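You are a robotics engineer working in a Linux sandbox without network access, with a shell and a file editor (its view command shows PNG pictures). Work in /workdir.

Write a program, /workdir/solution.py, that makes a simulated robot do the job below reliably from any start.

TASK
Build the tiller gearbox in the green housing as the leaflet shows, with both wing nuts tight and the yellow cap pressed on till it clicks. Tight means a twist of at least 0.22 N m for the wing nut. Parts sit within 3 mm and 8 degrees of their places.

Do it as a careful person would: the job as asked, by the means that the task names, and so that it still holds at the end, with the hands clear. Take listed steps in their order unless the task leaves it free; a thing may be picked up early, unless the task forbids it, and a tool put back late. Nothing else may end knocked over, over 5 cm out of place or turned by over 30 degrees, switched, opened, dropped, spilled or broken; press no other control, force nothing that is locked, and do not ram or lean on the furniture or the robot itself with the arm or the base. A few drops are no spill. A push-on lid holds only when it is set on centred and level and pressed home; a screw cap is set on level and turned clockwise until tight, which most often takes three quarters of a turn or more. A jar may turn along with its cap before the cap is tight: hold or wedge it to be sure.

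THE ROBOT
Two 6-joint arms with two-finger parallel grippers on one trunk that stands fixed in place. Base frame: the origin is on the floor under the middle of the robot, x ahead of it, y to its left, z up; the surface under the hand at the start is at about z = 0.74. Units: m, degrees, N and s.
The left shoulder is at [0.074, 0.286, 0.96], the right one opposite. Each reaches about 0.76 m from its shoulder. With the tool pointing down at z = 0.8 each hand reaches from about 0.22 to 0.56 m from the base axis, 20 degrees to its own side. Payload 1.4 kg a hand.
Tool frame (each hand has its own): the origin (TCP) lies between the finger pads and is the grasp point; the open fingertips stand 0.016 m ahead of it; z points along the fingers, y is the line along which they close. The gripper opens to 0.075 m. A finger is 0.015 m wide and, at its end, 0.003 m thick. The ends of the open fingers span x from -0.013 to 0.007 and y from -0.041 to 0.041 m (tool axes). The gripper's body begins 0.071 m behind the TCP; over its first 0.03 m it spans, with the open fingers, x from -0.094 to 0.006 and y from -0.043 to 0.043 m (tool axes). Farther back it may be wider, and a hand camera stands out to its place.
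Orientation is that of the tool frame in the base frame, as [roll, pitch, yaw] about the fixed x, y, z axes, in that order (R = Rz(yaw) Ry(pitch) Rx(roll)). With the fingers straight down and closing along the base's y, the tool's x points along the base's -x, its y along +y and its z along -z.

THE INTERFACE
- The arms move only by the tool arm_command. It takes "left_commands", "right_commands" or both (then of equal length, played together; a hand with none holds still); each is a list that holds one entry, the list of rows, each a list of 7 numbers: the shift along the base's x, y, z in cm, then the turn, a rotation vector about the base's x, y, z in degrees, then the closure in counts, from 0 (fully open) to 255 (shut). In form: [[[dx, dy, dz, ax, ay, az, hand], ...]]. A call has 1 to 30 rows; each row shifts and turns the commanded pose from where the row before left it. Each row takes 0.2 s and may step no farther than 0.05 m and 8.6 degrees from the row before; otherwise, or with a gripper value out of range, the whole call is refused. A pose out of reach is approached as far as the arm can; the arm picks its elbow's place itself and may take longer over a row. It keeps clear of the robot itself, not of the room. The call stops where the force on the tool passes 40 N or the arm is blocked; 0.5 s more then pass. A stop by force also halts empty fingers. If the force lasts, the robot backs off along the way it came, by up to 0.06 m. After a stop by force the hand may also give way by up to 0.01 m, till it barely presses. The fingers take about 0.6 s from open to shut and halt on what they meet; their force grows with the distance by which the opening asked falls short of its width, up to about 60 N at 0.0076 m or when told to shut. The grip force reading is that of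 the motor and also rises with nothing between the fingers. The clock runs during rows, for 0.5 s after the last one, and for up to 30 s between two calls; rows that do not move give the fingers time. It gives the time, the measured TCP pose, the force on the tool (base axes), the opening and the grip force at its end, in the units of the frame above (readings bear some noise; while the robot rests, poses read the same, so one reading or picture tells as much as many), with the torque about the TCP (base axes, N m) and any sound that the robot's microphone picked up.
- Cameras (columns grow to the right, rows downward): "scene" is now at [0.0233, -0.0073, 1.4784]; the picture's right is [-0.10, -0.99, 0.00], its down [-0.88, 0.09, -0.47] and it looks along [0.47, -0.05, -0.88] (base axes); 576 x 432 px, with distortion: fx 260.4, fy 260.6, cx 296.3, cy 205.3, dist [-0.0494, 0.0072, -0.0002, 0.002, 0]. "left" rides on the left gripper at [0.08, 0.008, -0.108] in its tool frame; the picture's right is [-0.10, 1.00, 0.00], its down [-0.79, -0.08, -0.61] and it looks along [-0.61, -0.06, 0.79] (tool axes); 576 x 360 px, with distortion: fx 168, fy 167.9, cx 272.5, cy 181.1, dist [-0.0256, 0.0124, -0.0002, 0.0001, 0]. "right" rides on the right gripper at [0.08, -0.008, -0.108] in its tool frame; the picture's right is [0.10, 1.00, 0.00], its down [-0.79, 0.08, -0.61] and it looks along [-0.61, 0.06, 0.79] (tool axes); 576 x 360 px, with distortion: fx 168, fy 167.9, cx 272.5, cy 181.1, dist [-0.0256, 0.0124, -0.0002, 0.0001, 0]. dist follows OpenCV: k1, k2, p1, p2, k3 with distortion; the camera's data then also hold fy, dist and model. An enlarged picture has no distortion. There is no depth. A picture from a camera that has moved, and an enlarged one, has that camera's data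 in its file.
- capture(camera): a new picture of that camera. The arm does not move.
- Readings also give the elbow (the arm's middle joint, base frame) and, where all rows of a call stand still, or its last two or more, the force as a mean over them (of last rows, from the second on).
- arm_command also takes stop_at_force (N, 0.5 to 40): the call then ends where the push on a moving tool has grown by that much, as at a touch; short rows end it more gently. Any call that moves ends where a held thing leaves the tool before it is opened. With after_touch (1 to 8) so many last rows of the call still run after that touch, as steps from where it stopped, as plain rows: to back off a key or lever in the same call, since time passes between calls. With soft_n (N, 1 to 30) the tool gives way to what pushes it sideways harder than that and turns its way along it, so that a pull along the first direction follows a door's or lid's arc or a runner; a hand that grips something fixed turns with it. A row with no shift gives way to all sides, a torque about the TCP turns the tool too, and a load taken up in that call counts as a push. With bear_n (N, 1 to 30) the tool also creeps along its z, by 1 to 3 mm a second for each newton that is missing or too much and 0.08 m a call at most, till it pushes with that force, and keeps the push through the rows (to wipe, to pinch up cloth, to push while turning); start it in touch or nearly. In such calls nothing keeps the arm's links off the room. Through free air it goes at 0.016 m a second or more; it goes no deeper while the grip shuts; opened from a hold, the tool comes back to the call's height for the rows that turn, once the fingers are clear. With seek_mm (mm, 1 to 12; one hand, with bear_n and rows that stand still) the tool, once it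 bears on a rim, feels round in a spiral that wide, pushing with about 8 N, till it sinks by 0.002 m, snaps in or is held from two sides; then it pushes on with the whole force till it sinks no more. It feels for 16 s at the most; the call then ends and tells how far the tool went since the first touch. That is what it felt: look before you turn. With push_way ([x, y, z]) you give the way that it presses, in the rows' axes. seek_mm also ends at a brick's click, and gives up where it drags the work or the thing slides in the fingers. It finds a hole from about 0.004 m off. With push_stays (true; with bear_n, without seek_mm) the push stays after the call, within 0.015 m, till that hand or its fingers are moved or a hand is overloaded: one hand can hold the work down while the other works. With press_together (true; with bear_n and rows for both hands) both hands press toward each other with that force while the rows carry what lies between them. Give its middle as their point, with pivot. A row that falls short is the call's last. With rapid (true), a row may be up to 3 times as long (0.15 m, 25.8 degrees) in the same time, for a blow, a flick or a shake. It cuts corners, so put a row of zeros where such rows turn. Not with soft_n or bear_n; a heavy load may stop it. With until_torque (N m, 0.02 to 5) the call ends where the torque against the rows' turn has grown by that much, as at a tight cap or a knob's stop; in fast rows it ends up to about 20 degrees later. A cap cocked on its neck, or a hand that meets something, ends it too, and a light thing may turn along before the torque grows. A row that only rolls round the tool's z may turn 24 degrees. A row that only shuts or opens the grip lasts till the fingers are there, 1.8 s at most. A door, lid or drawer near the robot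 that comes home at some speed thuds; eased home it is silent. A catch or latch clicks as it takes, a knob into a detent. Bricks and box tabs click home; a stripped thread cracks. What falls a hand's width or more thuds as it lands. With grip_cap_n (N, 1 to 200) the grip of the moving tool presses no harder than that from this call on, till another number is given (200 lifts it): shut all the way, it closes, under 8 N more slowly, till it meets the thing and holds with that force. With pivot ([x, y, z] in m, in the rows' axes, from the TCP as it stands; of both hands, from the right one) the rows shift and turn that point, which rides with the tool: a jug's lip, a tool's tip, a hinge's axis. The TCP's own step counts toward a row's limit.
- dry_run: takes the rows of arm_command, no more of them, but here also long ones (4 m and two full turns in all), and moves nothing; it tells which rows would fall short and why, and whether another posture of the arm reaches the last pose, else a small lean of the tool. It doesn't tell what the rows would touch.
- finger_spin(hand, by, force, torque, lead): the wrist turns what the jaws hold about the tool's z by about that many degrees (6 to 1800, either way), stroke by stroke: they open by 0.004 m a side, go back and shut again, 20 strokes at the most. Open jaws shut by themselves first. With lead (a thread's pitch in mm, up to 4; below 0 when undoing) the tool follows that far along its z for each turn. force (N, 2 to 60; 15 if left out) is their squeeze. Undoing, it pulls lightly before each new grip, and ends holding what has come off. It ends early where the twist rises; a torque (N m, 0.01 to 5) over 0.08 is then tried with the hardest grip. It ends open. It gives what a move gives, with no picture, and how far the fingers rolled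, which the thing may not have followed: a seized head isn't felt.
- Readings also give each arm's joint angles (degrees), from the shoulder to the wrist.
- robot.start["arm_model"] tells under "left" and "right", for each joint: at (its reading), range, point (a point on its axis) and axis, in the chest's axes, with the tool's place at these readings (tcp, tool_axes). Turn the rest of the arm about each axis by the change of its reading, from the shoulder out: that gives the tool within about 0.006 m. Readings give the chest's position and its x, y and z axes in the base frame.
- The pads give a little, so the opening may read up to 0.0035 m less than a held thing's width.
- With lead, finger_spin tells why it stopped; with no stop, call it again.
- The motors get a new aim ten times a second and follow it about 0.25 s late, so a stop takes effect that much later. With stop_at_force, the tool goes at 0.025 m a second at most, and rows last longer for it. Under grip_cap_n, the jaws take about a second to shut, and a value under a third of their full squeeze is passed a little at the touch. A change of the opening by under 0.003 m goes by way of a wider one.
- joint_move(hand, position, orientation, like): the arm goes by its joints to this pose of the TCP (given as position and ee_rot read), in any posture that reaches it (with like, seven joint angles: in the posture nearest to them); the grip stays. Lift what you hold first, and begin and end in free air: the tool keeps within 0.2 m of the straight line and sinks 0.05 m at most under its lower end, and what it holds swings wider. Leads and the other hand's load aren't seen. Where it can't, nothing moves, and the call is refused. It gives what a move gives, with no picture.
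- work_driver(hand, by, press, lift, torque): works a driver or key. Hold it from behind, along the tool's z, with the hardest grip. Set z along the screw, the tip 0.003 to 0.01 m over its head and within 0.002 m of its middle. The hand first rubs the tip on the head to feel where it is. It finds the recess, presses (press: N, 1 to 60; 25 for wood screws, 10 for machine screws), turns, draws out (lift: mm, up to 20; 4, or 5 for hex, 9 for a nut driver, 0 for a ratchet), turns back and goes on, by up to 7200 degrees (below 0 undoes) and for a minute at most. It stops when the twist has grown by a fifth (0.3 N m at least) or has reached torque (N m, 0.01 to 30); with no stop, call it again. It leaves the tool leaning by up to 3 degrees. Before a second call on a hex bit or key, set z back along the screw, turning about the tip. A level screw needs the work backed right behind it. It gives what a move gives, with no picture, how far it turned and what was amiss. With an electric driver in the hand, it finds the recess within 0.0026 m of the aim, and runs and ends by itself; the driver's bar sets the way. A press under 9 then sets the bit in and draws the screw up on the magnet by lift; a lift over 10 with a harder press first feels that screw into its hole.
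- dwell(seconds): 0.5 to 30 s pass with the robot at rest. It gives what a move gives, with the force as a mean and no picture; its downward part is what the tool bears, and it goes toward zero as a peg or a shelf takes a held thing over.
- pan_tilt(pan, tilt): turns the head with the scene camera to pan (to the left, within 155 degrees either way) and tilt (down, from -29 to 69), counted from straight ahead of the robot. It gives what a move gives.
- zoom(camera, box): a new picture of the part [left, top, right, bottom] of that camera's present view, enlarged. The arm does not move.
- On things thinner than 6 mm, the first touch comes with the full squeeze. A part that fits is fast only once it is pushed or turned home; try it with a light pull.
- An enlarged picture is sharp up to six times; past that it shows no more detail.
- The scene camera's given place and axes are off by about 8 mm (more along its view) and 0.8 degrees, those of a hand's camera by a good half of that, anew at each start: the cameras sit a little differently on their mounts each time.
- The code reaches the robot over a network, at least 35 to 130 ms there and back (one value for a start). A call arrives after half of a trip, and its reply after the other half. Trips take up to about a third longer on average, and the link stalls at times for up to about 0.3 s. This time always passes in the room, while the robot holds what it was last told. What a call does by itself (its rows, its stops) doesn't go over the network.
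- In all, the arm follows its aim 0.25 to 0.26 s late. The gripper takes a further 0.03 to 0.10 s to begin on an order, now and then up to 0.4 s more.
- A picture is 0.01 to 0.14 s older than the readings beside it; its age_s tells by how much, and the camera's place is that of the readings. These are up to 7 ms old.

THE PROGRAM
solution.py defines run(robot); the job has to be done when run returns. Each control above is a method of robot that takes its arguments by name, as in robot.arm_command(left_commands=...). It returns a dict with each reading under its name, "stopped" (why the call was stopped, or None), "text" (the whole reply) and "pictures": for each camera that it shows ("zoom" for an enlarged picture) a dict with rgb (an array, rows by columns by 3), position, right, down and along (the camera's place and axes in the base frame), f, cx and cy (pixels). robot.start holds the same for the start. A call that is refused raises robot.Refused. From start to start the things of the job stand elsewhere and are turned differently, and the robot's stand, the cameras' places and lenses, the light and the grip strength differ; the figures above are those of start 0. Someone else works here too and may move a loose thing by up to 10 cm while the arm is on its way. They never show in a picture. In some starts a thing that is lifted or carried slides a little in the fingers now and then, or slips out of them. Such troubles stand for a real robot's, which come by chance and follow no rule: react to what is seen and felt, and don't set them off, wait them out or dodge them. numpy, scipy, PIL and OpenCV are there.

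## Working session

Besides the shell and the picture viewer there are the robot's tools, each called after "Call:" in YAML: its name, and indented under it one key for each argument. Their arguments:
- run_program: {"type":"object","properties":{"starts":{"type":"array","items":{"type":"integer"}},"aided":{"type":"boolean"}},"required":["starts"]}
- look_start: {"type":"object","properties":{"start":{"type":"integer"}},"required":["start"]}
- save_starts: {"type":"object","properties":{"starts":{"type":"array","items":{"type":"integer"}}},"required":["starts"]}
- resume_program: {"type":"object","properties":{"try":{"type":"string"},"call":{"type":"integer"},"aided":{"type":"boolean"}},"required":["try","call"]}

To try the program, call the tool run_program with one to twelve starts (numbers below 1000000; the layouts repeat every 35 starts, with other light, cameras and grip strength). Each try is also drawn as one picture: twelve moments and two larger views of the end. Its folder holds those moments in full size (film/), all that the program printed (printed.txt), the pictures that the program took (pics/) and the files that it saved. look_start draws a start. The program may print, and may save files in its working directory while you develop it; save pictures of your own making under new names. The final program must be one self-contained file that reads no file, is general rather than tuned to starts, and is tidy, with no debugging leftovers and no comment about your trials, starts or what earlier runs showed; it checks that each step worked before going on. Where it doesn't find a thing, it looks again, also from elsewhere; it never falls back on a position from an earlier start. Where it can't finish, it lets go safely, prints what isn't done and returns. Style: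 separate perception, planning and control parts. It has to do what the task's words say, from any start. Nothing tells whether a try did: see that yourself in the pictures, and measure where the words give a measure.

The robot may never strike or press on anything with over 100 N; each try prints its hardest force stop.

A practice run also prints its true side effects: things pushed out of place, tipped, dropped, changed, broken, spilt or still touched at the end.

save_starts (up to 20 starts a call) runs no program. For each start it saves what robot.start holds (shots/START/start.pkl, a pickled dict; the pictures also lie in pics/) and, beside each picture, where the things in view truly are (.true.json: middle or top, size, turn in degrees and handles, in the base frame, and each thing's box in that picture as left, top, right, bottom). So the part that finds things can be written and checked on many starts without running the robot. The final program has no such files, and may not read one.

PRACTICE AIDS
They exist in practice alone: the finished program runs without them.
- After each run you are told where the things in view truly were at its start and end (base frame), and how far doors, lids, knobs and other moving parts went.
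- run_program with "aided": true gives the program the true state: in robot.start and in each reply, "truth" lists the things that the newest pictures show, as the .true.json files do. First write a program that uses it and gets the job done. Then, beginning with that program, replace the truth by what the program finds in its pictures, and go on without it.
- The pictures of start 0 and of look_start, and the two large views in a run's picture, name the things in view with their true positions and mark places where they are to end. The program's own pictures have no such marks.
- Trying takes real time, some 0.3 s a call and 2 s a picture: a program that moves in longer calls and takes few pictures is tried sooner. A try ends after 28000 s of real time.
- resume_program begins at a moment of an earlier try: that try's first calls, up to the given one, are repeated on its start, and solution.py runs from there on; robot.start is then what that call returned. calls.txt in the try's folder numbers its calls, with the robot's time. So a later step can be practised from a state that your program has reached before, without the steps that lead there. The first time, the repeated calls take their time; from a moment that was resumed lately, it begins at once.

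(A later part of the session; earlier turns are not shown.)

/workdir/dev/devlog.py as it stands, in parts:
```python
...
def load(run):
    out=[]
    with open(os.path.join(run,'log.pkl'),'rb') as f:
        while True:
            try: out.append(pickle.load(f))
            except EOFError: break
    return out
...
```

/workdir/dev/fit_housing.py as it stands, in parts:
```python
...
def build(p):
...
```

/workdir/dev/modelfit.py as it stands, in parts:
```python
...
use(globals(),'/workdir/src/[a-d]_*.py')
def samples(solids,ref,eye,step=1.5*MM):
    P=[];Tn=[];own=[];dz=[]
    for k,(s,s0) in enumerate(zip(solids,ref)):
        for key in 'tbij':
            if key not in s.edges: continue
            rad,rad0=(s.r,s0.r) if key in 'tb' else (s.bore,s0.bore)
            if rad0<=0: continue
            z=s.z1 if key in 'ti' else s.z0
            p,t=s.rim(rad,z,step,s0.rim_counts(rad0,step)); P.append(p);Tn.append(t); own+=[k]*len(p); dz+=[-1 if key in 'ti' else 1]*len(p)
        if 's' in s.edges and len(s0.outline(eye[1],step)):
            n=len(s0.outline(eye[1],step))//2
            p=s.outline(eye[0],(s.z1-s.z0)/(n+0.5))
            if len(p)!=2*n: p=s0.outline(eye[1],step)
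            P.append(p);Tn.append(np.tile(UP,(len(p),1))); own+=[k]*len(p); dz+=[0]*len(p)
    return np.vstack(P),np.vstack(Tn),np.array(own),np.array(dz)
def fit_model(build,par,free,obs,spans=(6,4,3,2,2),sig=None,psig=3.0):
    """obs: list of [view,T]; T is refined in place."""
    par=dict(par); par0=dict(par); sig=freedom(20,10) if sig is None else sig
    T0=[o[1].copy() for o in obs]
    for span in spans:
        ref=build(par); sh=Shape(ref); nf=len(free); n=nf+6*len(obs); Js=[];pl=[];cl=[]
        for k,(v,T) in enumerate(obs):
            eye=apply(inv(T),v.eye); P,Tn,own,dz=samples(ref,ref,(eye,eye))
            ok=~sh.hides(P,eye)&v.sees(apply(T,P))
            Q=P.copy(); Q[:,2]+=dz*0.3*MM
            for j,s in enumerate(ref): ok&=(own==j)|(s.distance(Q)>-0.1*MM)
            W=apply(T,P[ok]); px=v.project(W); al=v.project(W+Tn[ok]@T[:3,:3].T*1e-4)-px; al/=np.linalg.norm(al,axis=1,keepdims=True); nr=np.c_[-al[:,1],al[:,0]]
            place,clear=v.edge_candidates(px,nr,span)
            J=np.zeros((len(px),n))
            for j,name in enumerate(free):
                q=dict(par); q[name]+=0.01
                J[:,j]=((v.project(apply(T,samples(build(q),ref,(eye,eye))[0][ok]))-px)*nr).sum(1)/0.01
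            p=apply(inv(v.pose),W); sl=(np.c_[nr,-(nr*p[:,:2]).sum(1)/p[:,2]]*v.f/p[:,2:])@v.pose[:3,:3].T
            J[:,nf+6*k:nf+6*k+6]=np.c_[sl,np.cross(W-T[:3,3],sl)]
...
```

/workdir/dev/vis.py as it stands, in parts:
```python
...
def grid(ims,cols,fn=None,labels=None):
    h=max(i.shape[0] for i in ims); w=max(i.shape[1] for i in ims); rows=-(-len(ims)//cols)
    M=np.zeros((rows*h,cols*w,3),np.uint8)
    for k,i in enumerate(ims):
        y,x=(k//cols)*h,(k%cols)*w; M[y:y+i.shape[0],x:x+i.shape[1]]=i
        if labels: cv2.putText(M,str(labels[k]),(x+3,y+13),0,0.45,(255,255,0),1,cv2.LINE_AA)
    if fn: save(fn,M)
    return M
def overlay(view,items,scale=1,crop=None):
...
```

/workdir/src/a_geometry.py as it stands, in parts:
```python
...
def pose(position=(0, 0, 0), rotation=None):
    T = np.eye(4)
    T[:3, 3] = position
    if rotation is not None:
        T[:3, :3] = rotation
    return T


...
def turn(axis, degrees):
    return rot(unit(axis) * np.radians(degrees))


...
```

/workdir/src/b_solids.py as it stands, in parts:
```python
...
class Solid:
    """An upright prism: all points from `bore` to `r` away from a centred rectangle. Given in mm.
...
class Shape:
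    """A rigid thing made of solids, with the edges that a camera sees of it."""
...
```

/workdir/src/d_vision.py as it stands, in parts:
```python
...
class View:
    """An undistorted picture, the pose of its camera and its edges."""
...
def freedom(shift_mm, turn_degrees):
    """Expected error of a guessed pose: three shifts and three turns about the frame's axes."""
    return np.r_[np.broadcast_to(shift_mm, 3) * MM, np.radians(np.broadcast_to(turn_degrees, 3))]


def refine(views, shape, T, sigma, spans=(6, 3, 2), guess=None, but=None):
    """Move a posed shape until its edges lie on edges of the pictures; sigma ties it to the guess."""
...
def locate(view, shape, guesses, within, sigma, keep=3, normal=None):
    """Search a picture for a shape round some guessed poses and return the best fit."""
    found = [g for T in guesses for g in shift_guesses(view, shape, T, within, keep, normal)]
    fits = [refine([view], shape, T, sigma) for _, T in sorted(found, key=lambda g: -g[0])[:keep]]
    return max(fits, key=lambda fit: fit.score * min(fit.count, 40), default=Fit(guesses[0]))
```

View /workdir/view/a.png

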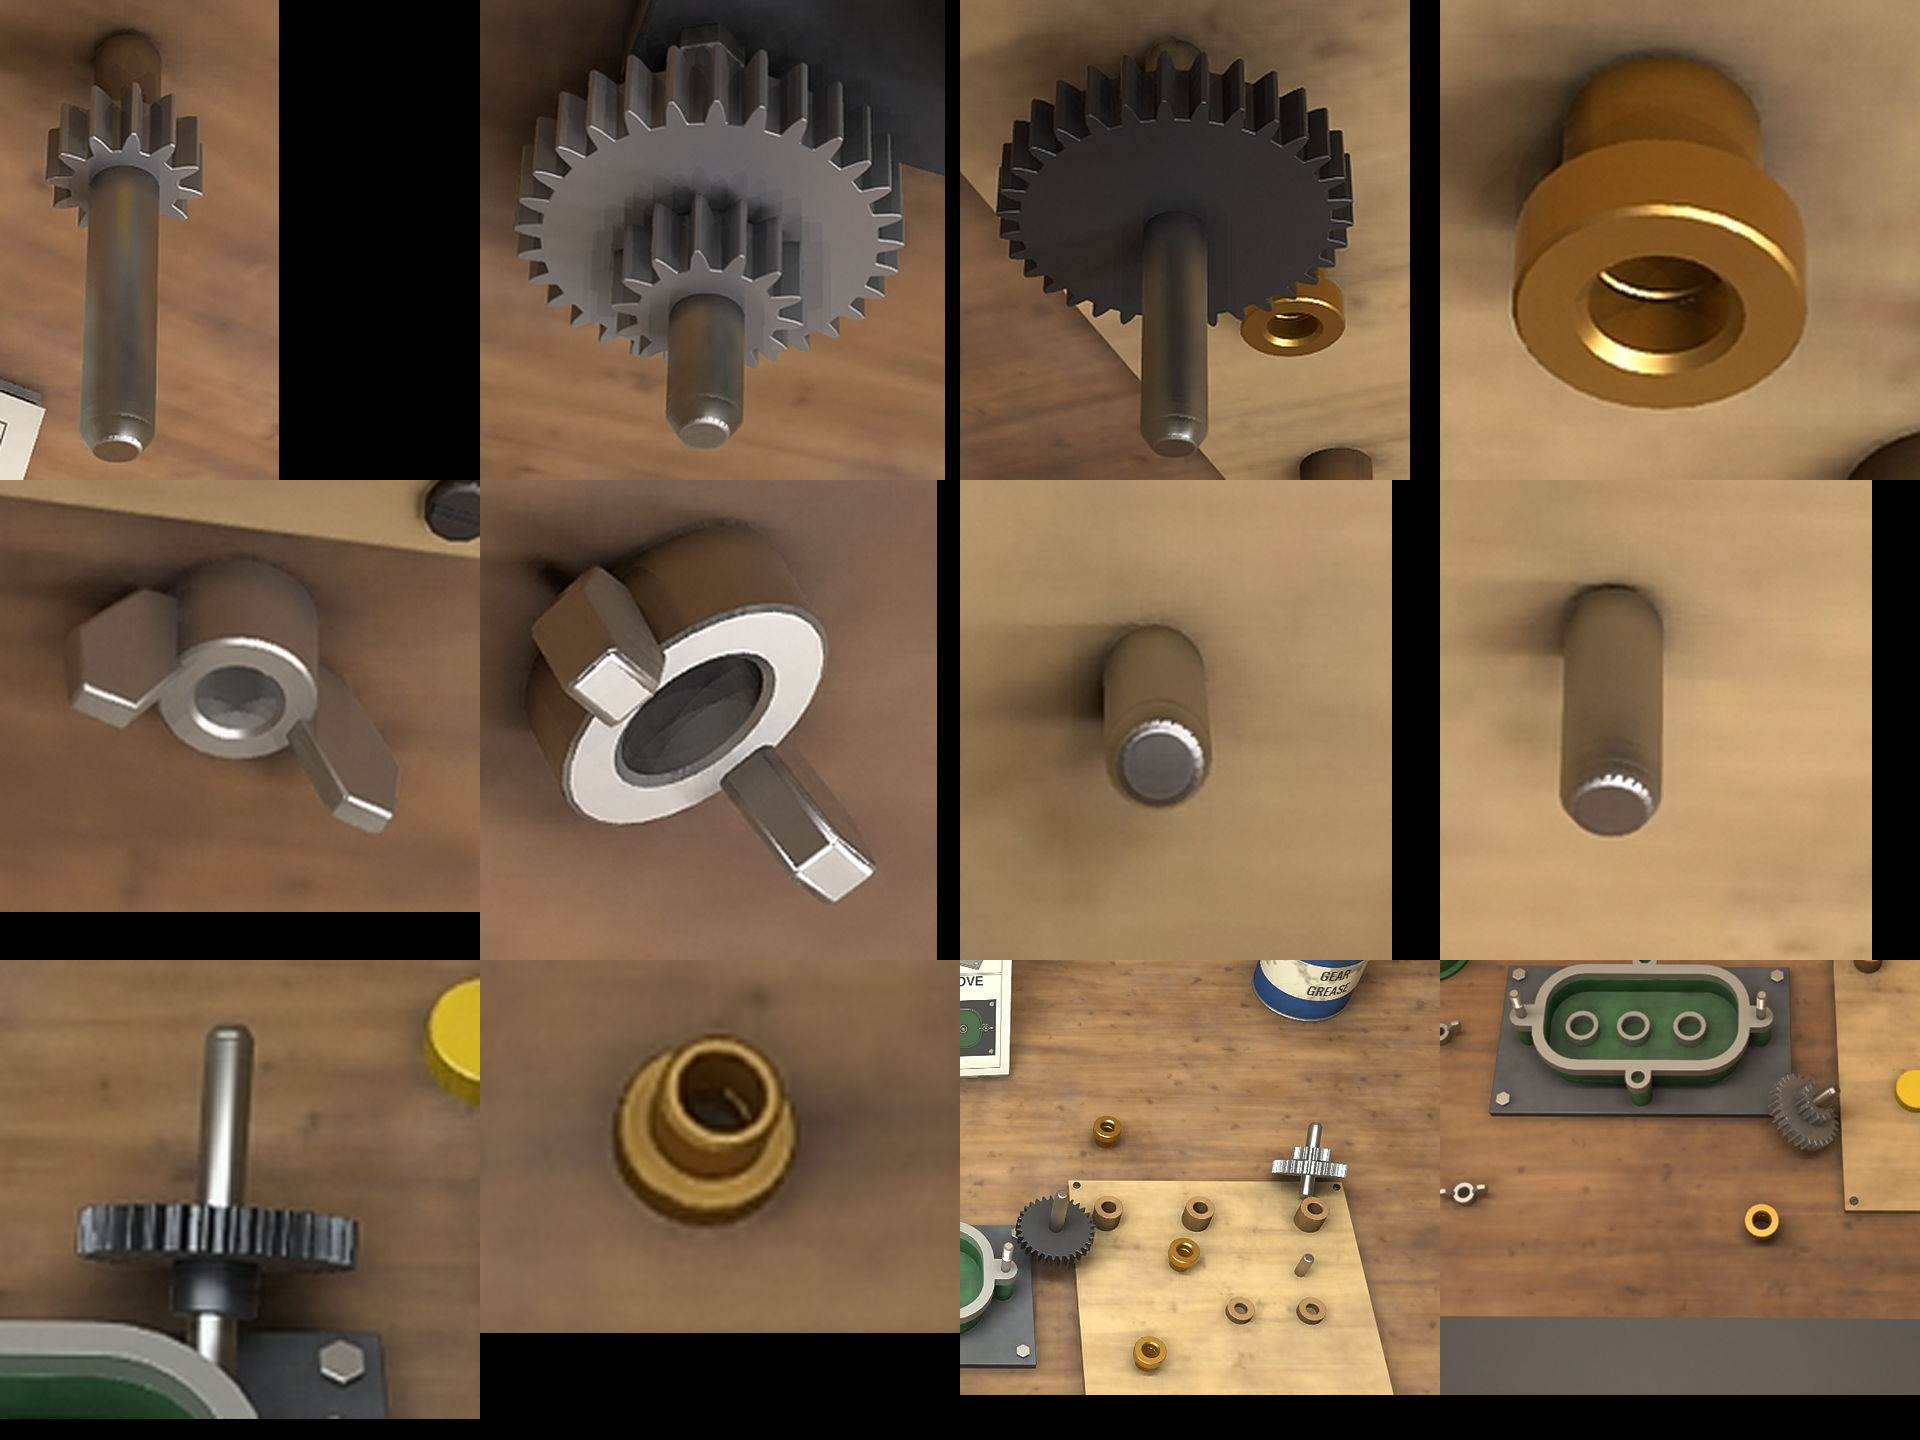

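```bash
cd /workdir && rm -f view/*.png; python3 - <<'E'
import re
s=open('dev/modelfit.py').read()
s=s.replace("def samples(solids,ref,eye,step=1.5*MM):\n    P=[];Tn=[];own=[];dz=[]\n","""def split(b): return b if isinstance(b,tuple) else (b,())
def mk(b,step=1.5): return Shape(split(b)[0],step,split(b)[1])
def samples(solids,ref,eye,step=1.5*MM):
    P=[];Tn=[];own=[];dz=[]
    solids,lines=split(solids); ref,lines0=split(ref)
    if len(lines):
        A=np.array(lines,float).reshape(-1,2,3)*MM; A0=np.array(lines0,float).reshape(-1,2,3)*MM
        n=np.maximum(1,(np.linalg.norm(A0[:,1]-A0[:,0],axis=1)/step).astype(int)); i=np.repeat(np.arange(len(A)),n); t=np.concatenate([(np.arange(k)+.5)/k for k in n])
        d=A[i,1]-A[i,0]; P.append(A[i,0]+t[:,None]*d); Tn.append(d/np.linalg.norm(d,axis=1,keepdims=True)); own+=[-1]*len(i); dz+=[0]*len(i)
""").replace("sh=Shape(ref)","sh=mk(ref)").replace("for j,s in enumerate(ref): ok&=(own==j)|","for j,s in enumerate(split(ref)[0]): ok&=(own==j)|(own<0)|")
open('dev/modelfit.py','w').write(s)
E
cat > dev/fit_parts.py <<'E'
from modelfit import *
run='runs/005_start0'; L=load(run); things=L[0][3]['truth']
def teeth(n,root,tip,z0,z1,wr,wt,ph=0):
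    out=[]
    for k in range(n):
        R=turn(UP,ph+360*k/n); Rn=turn(UP,ph+360*(k+1)/n); x=np.sqrt(root**2-wr**2)
        for z in (z0,z1):
            for s in (1,-1): out.append([R@[x,s*wr,z],R@[tip,s*wt,z]])
            out.append([R@[x,wr,z],Rn@[x,-wr,z]])
    return out
def shaft(p): return [Solid(p['sr'],3.5,p['H']-p['ch'],edges='s'),Solid(p['tr'],0,p['H'],edges='tb')]
def pinion(p): return shaft(p)+[Solid(p['tip']-1,p['z0'],p['z1'],edges=''),Solid(p['sr'],p['z1'],p['z1']+1,edges='b')],teeth(p['n'],p['root'],p['tip'],p['z0'],p['z1'],p['wr'],p['wt'])
def double(p): return shaft(p)+[Solid(p['tip']-1,p['z0'],p['z1'],edges=''),Solid(p['tip2']-1,p['z1'],p['z2'],edges=''),Solid(p['sr'],p['z2'],p['z2']+1,edges='b')],teeth(p['n'],p['root'],p['tip'],p['z0'],p['z1'],p['wr'],p['wt'])+[l for l in teeth(p['n2'],p['root2'],p['tip2'],p['z1'],p['z2'],p['wr'],p['wt'],p['ph']) if l[0][2]>p['z1']+1]
def bush(p): return [Solid(p['fr'],p['zf'],p['H'],bore=p['cr'],edges='tbis'),Solid(p['r'],p['c0'],p['zf'],bore=6.3,edges='bs')]
def dowel(p): return [Solid(p['sr'],p['ch'],p['H']-p['ch'],edges='s'),Solid(p['tr'],0,p['H'],edges='tb')]
def cap(p): return [Solid(p['r'],0,p['H'],edges='tbs')]
def get(build,par,n,thing,yaws=(0,),within=0.02):
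    t=things[thing]; v=View(pic(run,L[n])); sh=mk(build(par),1.0)
    T=pose((*t['centre'][:2],t['foot_top_z'][0]))
    C=pose((0,-0.008,0.005)) if n>18 else pose((0,0,-0.003))
    f=locate(v,sh,[C@T@pose(rotation=turn(UP,a))@pose((0,0,dz)) for a in yaws for dz in (-.005,0,.005)],within,freedom(8,[2,2,10]),keep=6)
    return [v,f.T,f.score]
which=sys.argv[1]; ims=[]
def do(build,par,views,free,yaws=(0,),spans=(8,6,4,3,2,2)):
    obs=[get(build,par,n,t,yaws) for n,t in views]; print([round(o[2],2) for o in obs]); obs=[o[:2] for o in obs]
    par=fit_model(build,par,free,obs,spans=spans,sig=freedom(8,[1.5,1.5,10]))
    sh=mk(build(par),1.0); print([round(refine([v],sh,T,freedom(1,1)).score,2) for v,T in obs],[np.round(np.degrees(np.arctan2(T[1,0],T[0,0])),1) for v,T in obs])
    for v,T in obs[:3]: ims.append(overlay(v,[(sh,T)],1.7 if sh.reach>0.03 else 3,(480,520)))
    return par
P=dict(sr=6,H=81,ch=3.5,tr=3.6,tip=13.5,root=8.5,z0=20,z1=32,n=12,wr=1.7,wt=.4)
O=dict(sr=6,H=89,ch=3.5,tr=3.6,tip=33.5,root=29,z0=34,z1=45,n=33,wr=2,wt=.4)
D=dict(sr=6,H=65,ch=3.5,tr=3.6,tip=31.5,root=27,z0=20,z1=32,z2=46,n=32,n2=14,tip2=15.5,root2=11,wr=2,wt=.4,ph=0)
if which=='count':
    for b,p,n,t,key,rng in ((pinion,P,62,3,'n',(10,11,12,13)),(pinion,O,70,5,'n',(32,33,34,35,36)),(double,D,66,4,'n',(30,31,32,33,34))):
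        print([(k,round(get(b,{**p,key:k},n,t,np.arange(4)*90/k)[2],2)) for k in rng])
else:
    O['n']=int(sys.argv[2]); D['n']=int(sys.argv[3]); P['n']=int(sys.argv[4])
    do(pinion,P,[(62,3),(64,3),(8,3)],['tr','tip','root','z1','wr','wt','sr'],(0,7.5,15,22.5))
    do(pinion,O,[(70,5),(72,5),(10,5)],['tr','tip','root','z1','wr','wt','sr'],(0,2.7,5.4,8))
    do(double,D,[(66,4),(68,4),(9,4)],['tr','tip','root','z1','z2','tip2','root2','wr','wt','sr','ph'],np.arange(0,360/2,2.8)[::1][:0].tolist()+[179,179+5.6,-1,4.6])
    do(bush,dict(fr=12.75,zf=12.5,H=21.5,cr=7.3,r=9,c0=1),[(60,2),(58,2),(52,0),(54,1),(50,0),(7,2)],['zf','cr','r','c0'])
    grid(ims,4,'view/a.png')
E
time python3 dev/fit_parts.py count
```

```text
[(10, 0.52), (11, 0.51), (12, 0.58), (13, 0.49)]
[(32, 0.65), (33, 0.45), (34, 0.36), (35, 0.3), (36, 0.3)]
[(30, 0.55), (31, 0.33), (32, 0.32), (33, 0.3), (34, 0.3)]
real	0m4.176s
user	0m4.186s
sys	0m0.185s
```

```bash
cd /workdir && rm -f view/*.png; time python3 dev/fit_parts.py fit 32 30 12
```

```text
[0.58, 0.57, 0.61]
tr=3.71(0.08) tip=13.56(2.87) root=9.63(0.10) z1=30.46(0.13) wr=1.80(0.10) wt=0.60(0.88) sr=5.92(0.03)
[0.7, 0.7, 0.7] [np.float64(-0.7), np.float64(-1.9), np.float64(-2.3)]
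[0.65, 0.59, 0.6]
tr=3.98(0.06) tip=33.49(2.88) root=28.82(0.10) z1=44.03(0.09) wr=1.77(0.04) wt=0.39(0.84) sr=5.89(0.03)
[0.65, 0.6, 0.59] [np.float64(5.1), np.float64(4.2), np.float64(3.4)]
[0.37, 0.29, 0.58]
tr=4.07(0.06) tip=32.15(2.86) root=27.10(0.17) z1=29.94(0.21) z2=43.87(0.16) tip2=11.97(0.56) root2=11.17(0.12) wr=1.70(0.03) wt=0.39(0.74) sr=5.88(0.04) ph=-0.17(0.67)
[0.67, 0.32, 0.63] [np.float64(-172.5), np.float64(177.2), np.float64(-174.3)]
[0.48, 0.6, 0.5, 0.62, 0.6, 0.7]
zf=14.49(0.07) cr=7.50(0.03) r=8.76(0.06) c0=1.30(0.14)
[0.63, 0.67, 0.64, 0.65, 0.64, 0.67] [np.float64(-0.8), np.float64(-1.4), np.float64(-1.1), np.float64(-3.8), np.float64(-0.5), np.float64(-0.6)]
real	0m7.918s
user	0m8.448s
sys	0m0.196s
```

View /workdir/view/a.png

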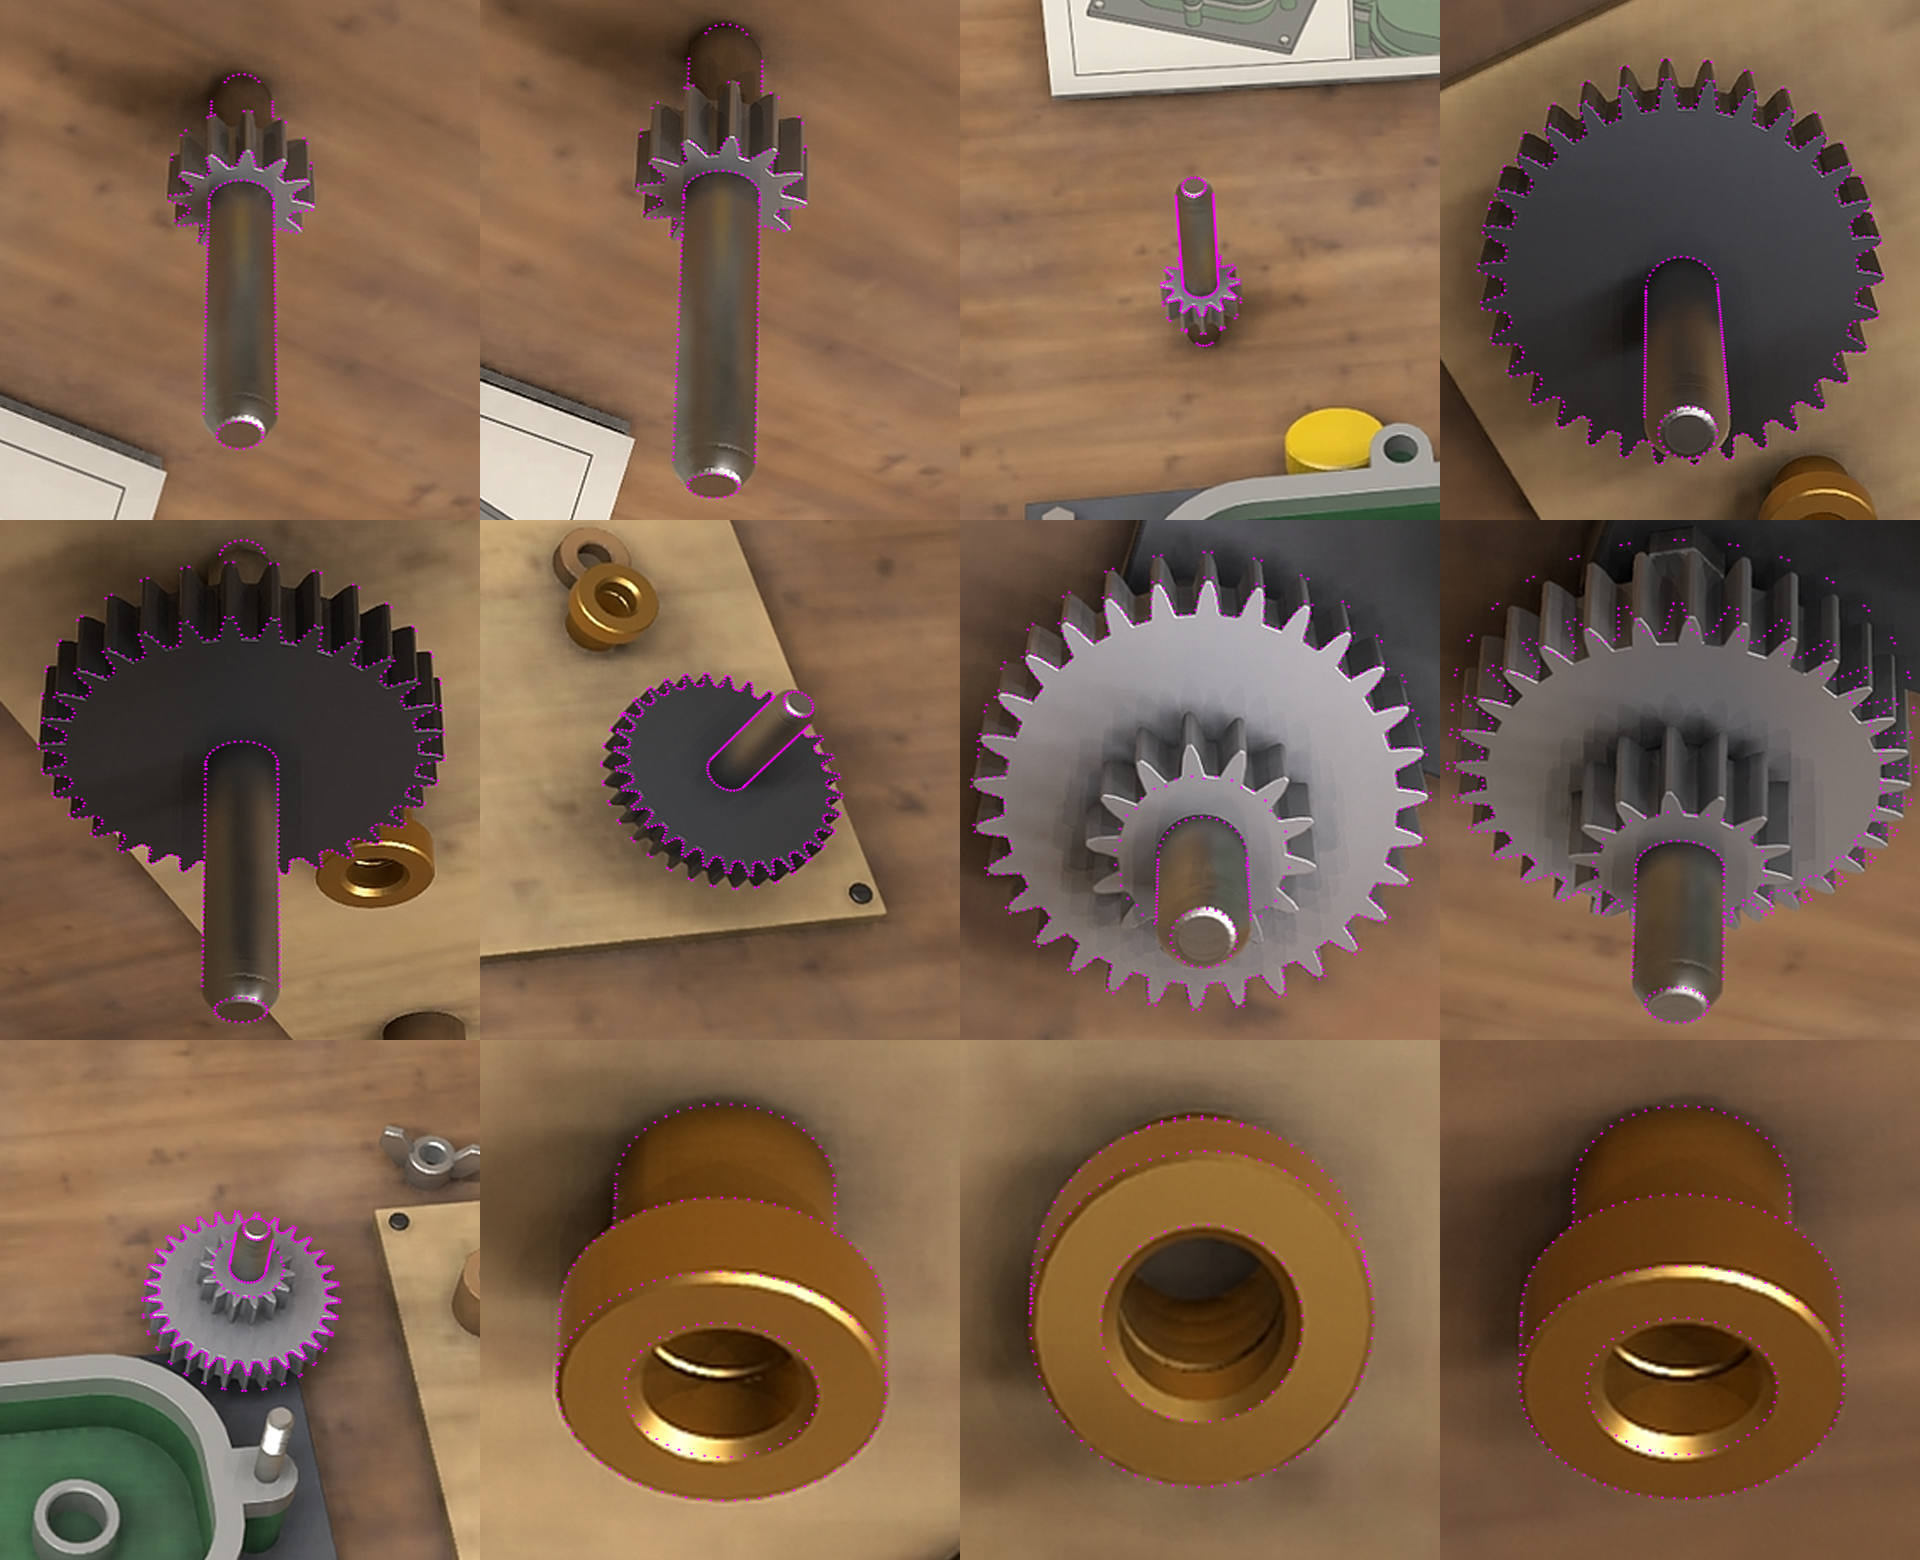

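```bash
cd /workdir && rm -f view/*.png; cat > dev/fit_parts2.py <<'E'
from modelfit import *
run='runs/005_start0'; L=load(run); things=L[0][3]['truth']
def cover(p):
    h=(p['L']-p['R'],p['W']-p['R']); h2=(p['L2']-p['R2'],p['W2']-p['R2'])
    S=[Solid(p['R'],0,p['zf'],half=h,edges='tb'),Solid(p['R2'],p['zf'],p['zt'],half=h2,edges='t'),Solid(p['br'],p['zt'],p['H'],at=(-8.06,0),bore=p['bi'],edges='tbis')]
    for x in (-50.06,37.94): S.append(Solid(p['rr'],p['zt'],p['zr'],at=(x,0),bore=p['ri'],edges='tbi'))
    for s in (1,-1): S+=[Solid(p['lr'],0,p['ze'],at=(s*96,0),bore=p['ei'],edges='tbis'),Solid(p['lr2'],0,p['zs'],at=(0,s*p['dy']),bore=p['di'],edges='tbi')]
    return S
def gasket(p):
    h=(p['L']-p['R'],p['W']-p['R']); S=[Solid(p['R'],0,1.2,half=h,bore=p['R']-p['band'],edges='ti')]
    for s in (1,-1): S+=[Solid(p['lr'],0,1.2,at=(s*96,0),bore=p['ei'],edges='ti'),Solid(p['lr2'],0,1.2,at=(0,s*p['dy']),bore=p['di'],edges='ti'),
        Solid(.1,0,1.2,at=(s*88.5,0),half=(2.5,p['lr']),edges=''),Solid(.1,0,1.2,at=(0,s*47.5),half=(p['lr'],1.5),edges='')]
    return S
def nut(p):
    prof=[(p['x0'],p['zh']),(p['x1'],p['H']),(p['x2'],p['H']),(p['x3'],p['z3']),(p['x4'],p['z4']),(p['r'],p['z5'])]
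    lines=[]
    for s in (1,-1):
        for t in (1,-1):
            for a,b in zip(prof,prof[1:]): lines.append([(s*a[0],t*p['t'],a[1]),(s*b[0],t*p['t'],b[1])])
        for a in prof[1:3]: lines.append([(s*a[0],-p['t'],a[1]),(s*a[0],p['t'],a[1])])
    return [Solid(p['r'],0,p['zh'],bore=p['bi'],edges='tbis')]+[Solid(.1,p['z4'],16,at=(s*13,0),half=(3,p['t']-.1),edges='') for s in (1,-1)],lines
def dowel(p): return [Solid(p['sr'],p['ch'],p['H']-p['ch'],edges='s'),Solid(p['tr'],0,p['H'],edges='tb')]
def get(build,par,n,thing,yaws=(0,),within=0.02,step=1.0):
    t=things[thing]; v=View(pic(run,L[n])); sh=mk(build(par),step)
    T=pose((*t['centre'][:2],t['foot_top_z'][0]),turn(UP,t['yaw']))
    C=pose((0,-0.008,0.005)) if n>18 else pose((0,0,-0.003))
    f=locate(v,sh,[C@T@pose(rotation=turn(UP,a))@pose((0,0,dz)) for a in yaws for dz in (-.005,0,.005)],within,freedom(8,[2,2,10]),keep=6)
    return [v,f.T,f.score]
ims=[]
def do(build,par,views,free,yaws=(0,),spans=(8,6,4,3,2,2),step=1.0,sc=3):
    obs=[get(build,par,n,t,yaws,step=step) for n,t in views]; print([round(o[2],2) for o in obs]); obs=[o[:2] for o in obs]
    par=fit_model(build,par,free,obs,spans=spans,sig=freedom(8,[1.5,1.5,10]))
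    sh=mk(build(par),step); print([round(refine([v],sh,T,freedom(1,1)).score,2) for v,T in obs],[float(np.round(np.degrees(np.arctan2(T[1,0],T[0,0])),1)) for v,T in obs])
    for v,T in obs[:3]: ims.append(overlay(v,[(sh,T)],sc,(640,480)))
    return par
C=dict(L=86.9,W=48.8,R=39,L2=82,W2=44,R2=34,zf=5,zt=25,H=43,br=14,bi=6.6,rr=11.5,ri=6.6,zr=27,lr=9.5,ze=20,ei=4.6,lr2=9.5,zs=5,dy=54.9,di=5.5)
do(cover,C,[(120,9),(122,9),(14,9)],[k for k in C if k not in ('H','dy','L','W','R')],(-2,0,2),spans=(10,10,8,6,4,3,2,2),step=2,sc=1.4)
G=dict(L=86.9,W=48.8,R=39,band=9,lr=9.5,lr2=9.5,ei=4.6,di=5.5,dy=54.9)
do(gasket,G,[(116,8),(118,8),(13,8)],list(G),(-2,0,2),step=2,sc=1.3)
N=dict(r=8,zh=10,bi=4.3,x0=6,x1=14,x2=17.5,x3=19,z3=13,x4=14,z4=6,z5=3,t=1.7,H=19)
do(nut,N,[(88,11),(82,10),(86,11),(15,10),(16,11)],[k for k in N if k not in ('H','r')],(-3,0,3),spans=(10,8,6,6,4,3,2,2),step=.7)
do(dowel,dict(sr=5,ch=2,H=24,tr=3.6),[(78,7),(80,7),(11,6),(12,7)],['tr'],step=.7)
grid(ims[:2]+ims[3:4]+ims[6:],3,'view/a.png')
E
time python3 dev/fit_parts2.py
```

```text
[0.59, 0.54, 0.59]
L2=81.78(0.05) W2=43.76(0.03) R2=34.42(0.13) zf=5.41(0.12) zt=23.12(0.08) br=13.80(0.04) bi=6.56(0.07) rr=11.41(0.04) ri=6.43(0.05) zr=28.19(0.09) lr=9.32(0.04) ze=23.23(0.11) ei=4.48(0.06) lr2=9.82(0.04) zs=5.38(0.10) di=5.38(0.05)
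[0.73, 0.71, 0.76] [-176.3, -176.7, -176.8]
[0.72, 0.74, 0.79]
L=86.94(0.07) W=49.03(0.07) R=39.31(0.11) band=9.05(0.03) lr=9.85(0.06) lr2=9.88(0.05) ei=4.52(0.05) di=5.38(0.04) dy=55.03(0.10)
[0.75, 0.75, 0.8] [-89.5, -89.6, -89.5]
[0.38, 0.36, 0.39, 0.48, 0.39]
zh=10.93(0.06) bi=4.31(0.04) x0=6.85(0.12) x1=11.97(0.08) x2=17.49(0.09) x3=18.46(0.13) z3=12.68(0.21) x4=12.10(0.34) z4=4.26(0.42) z5=3.22(0.33) t=1.73(0.02)
[0.5, 0.49, 0.49, 0.51, 0.44] [-109.6, 74.1, -108.8, 73.4, -110.0]
[0.66, 0.74, 0.65, 0.61]
tr=3.59(0.06)
[0.67, 0.75, 0.65, 0.64] [-165.2, -165.3, 98.0, -164.6]
real	0m22.121s
user	0m22.042s
sys	0m0.567s
```

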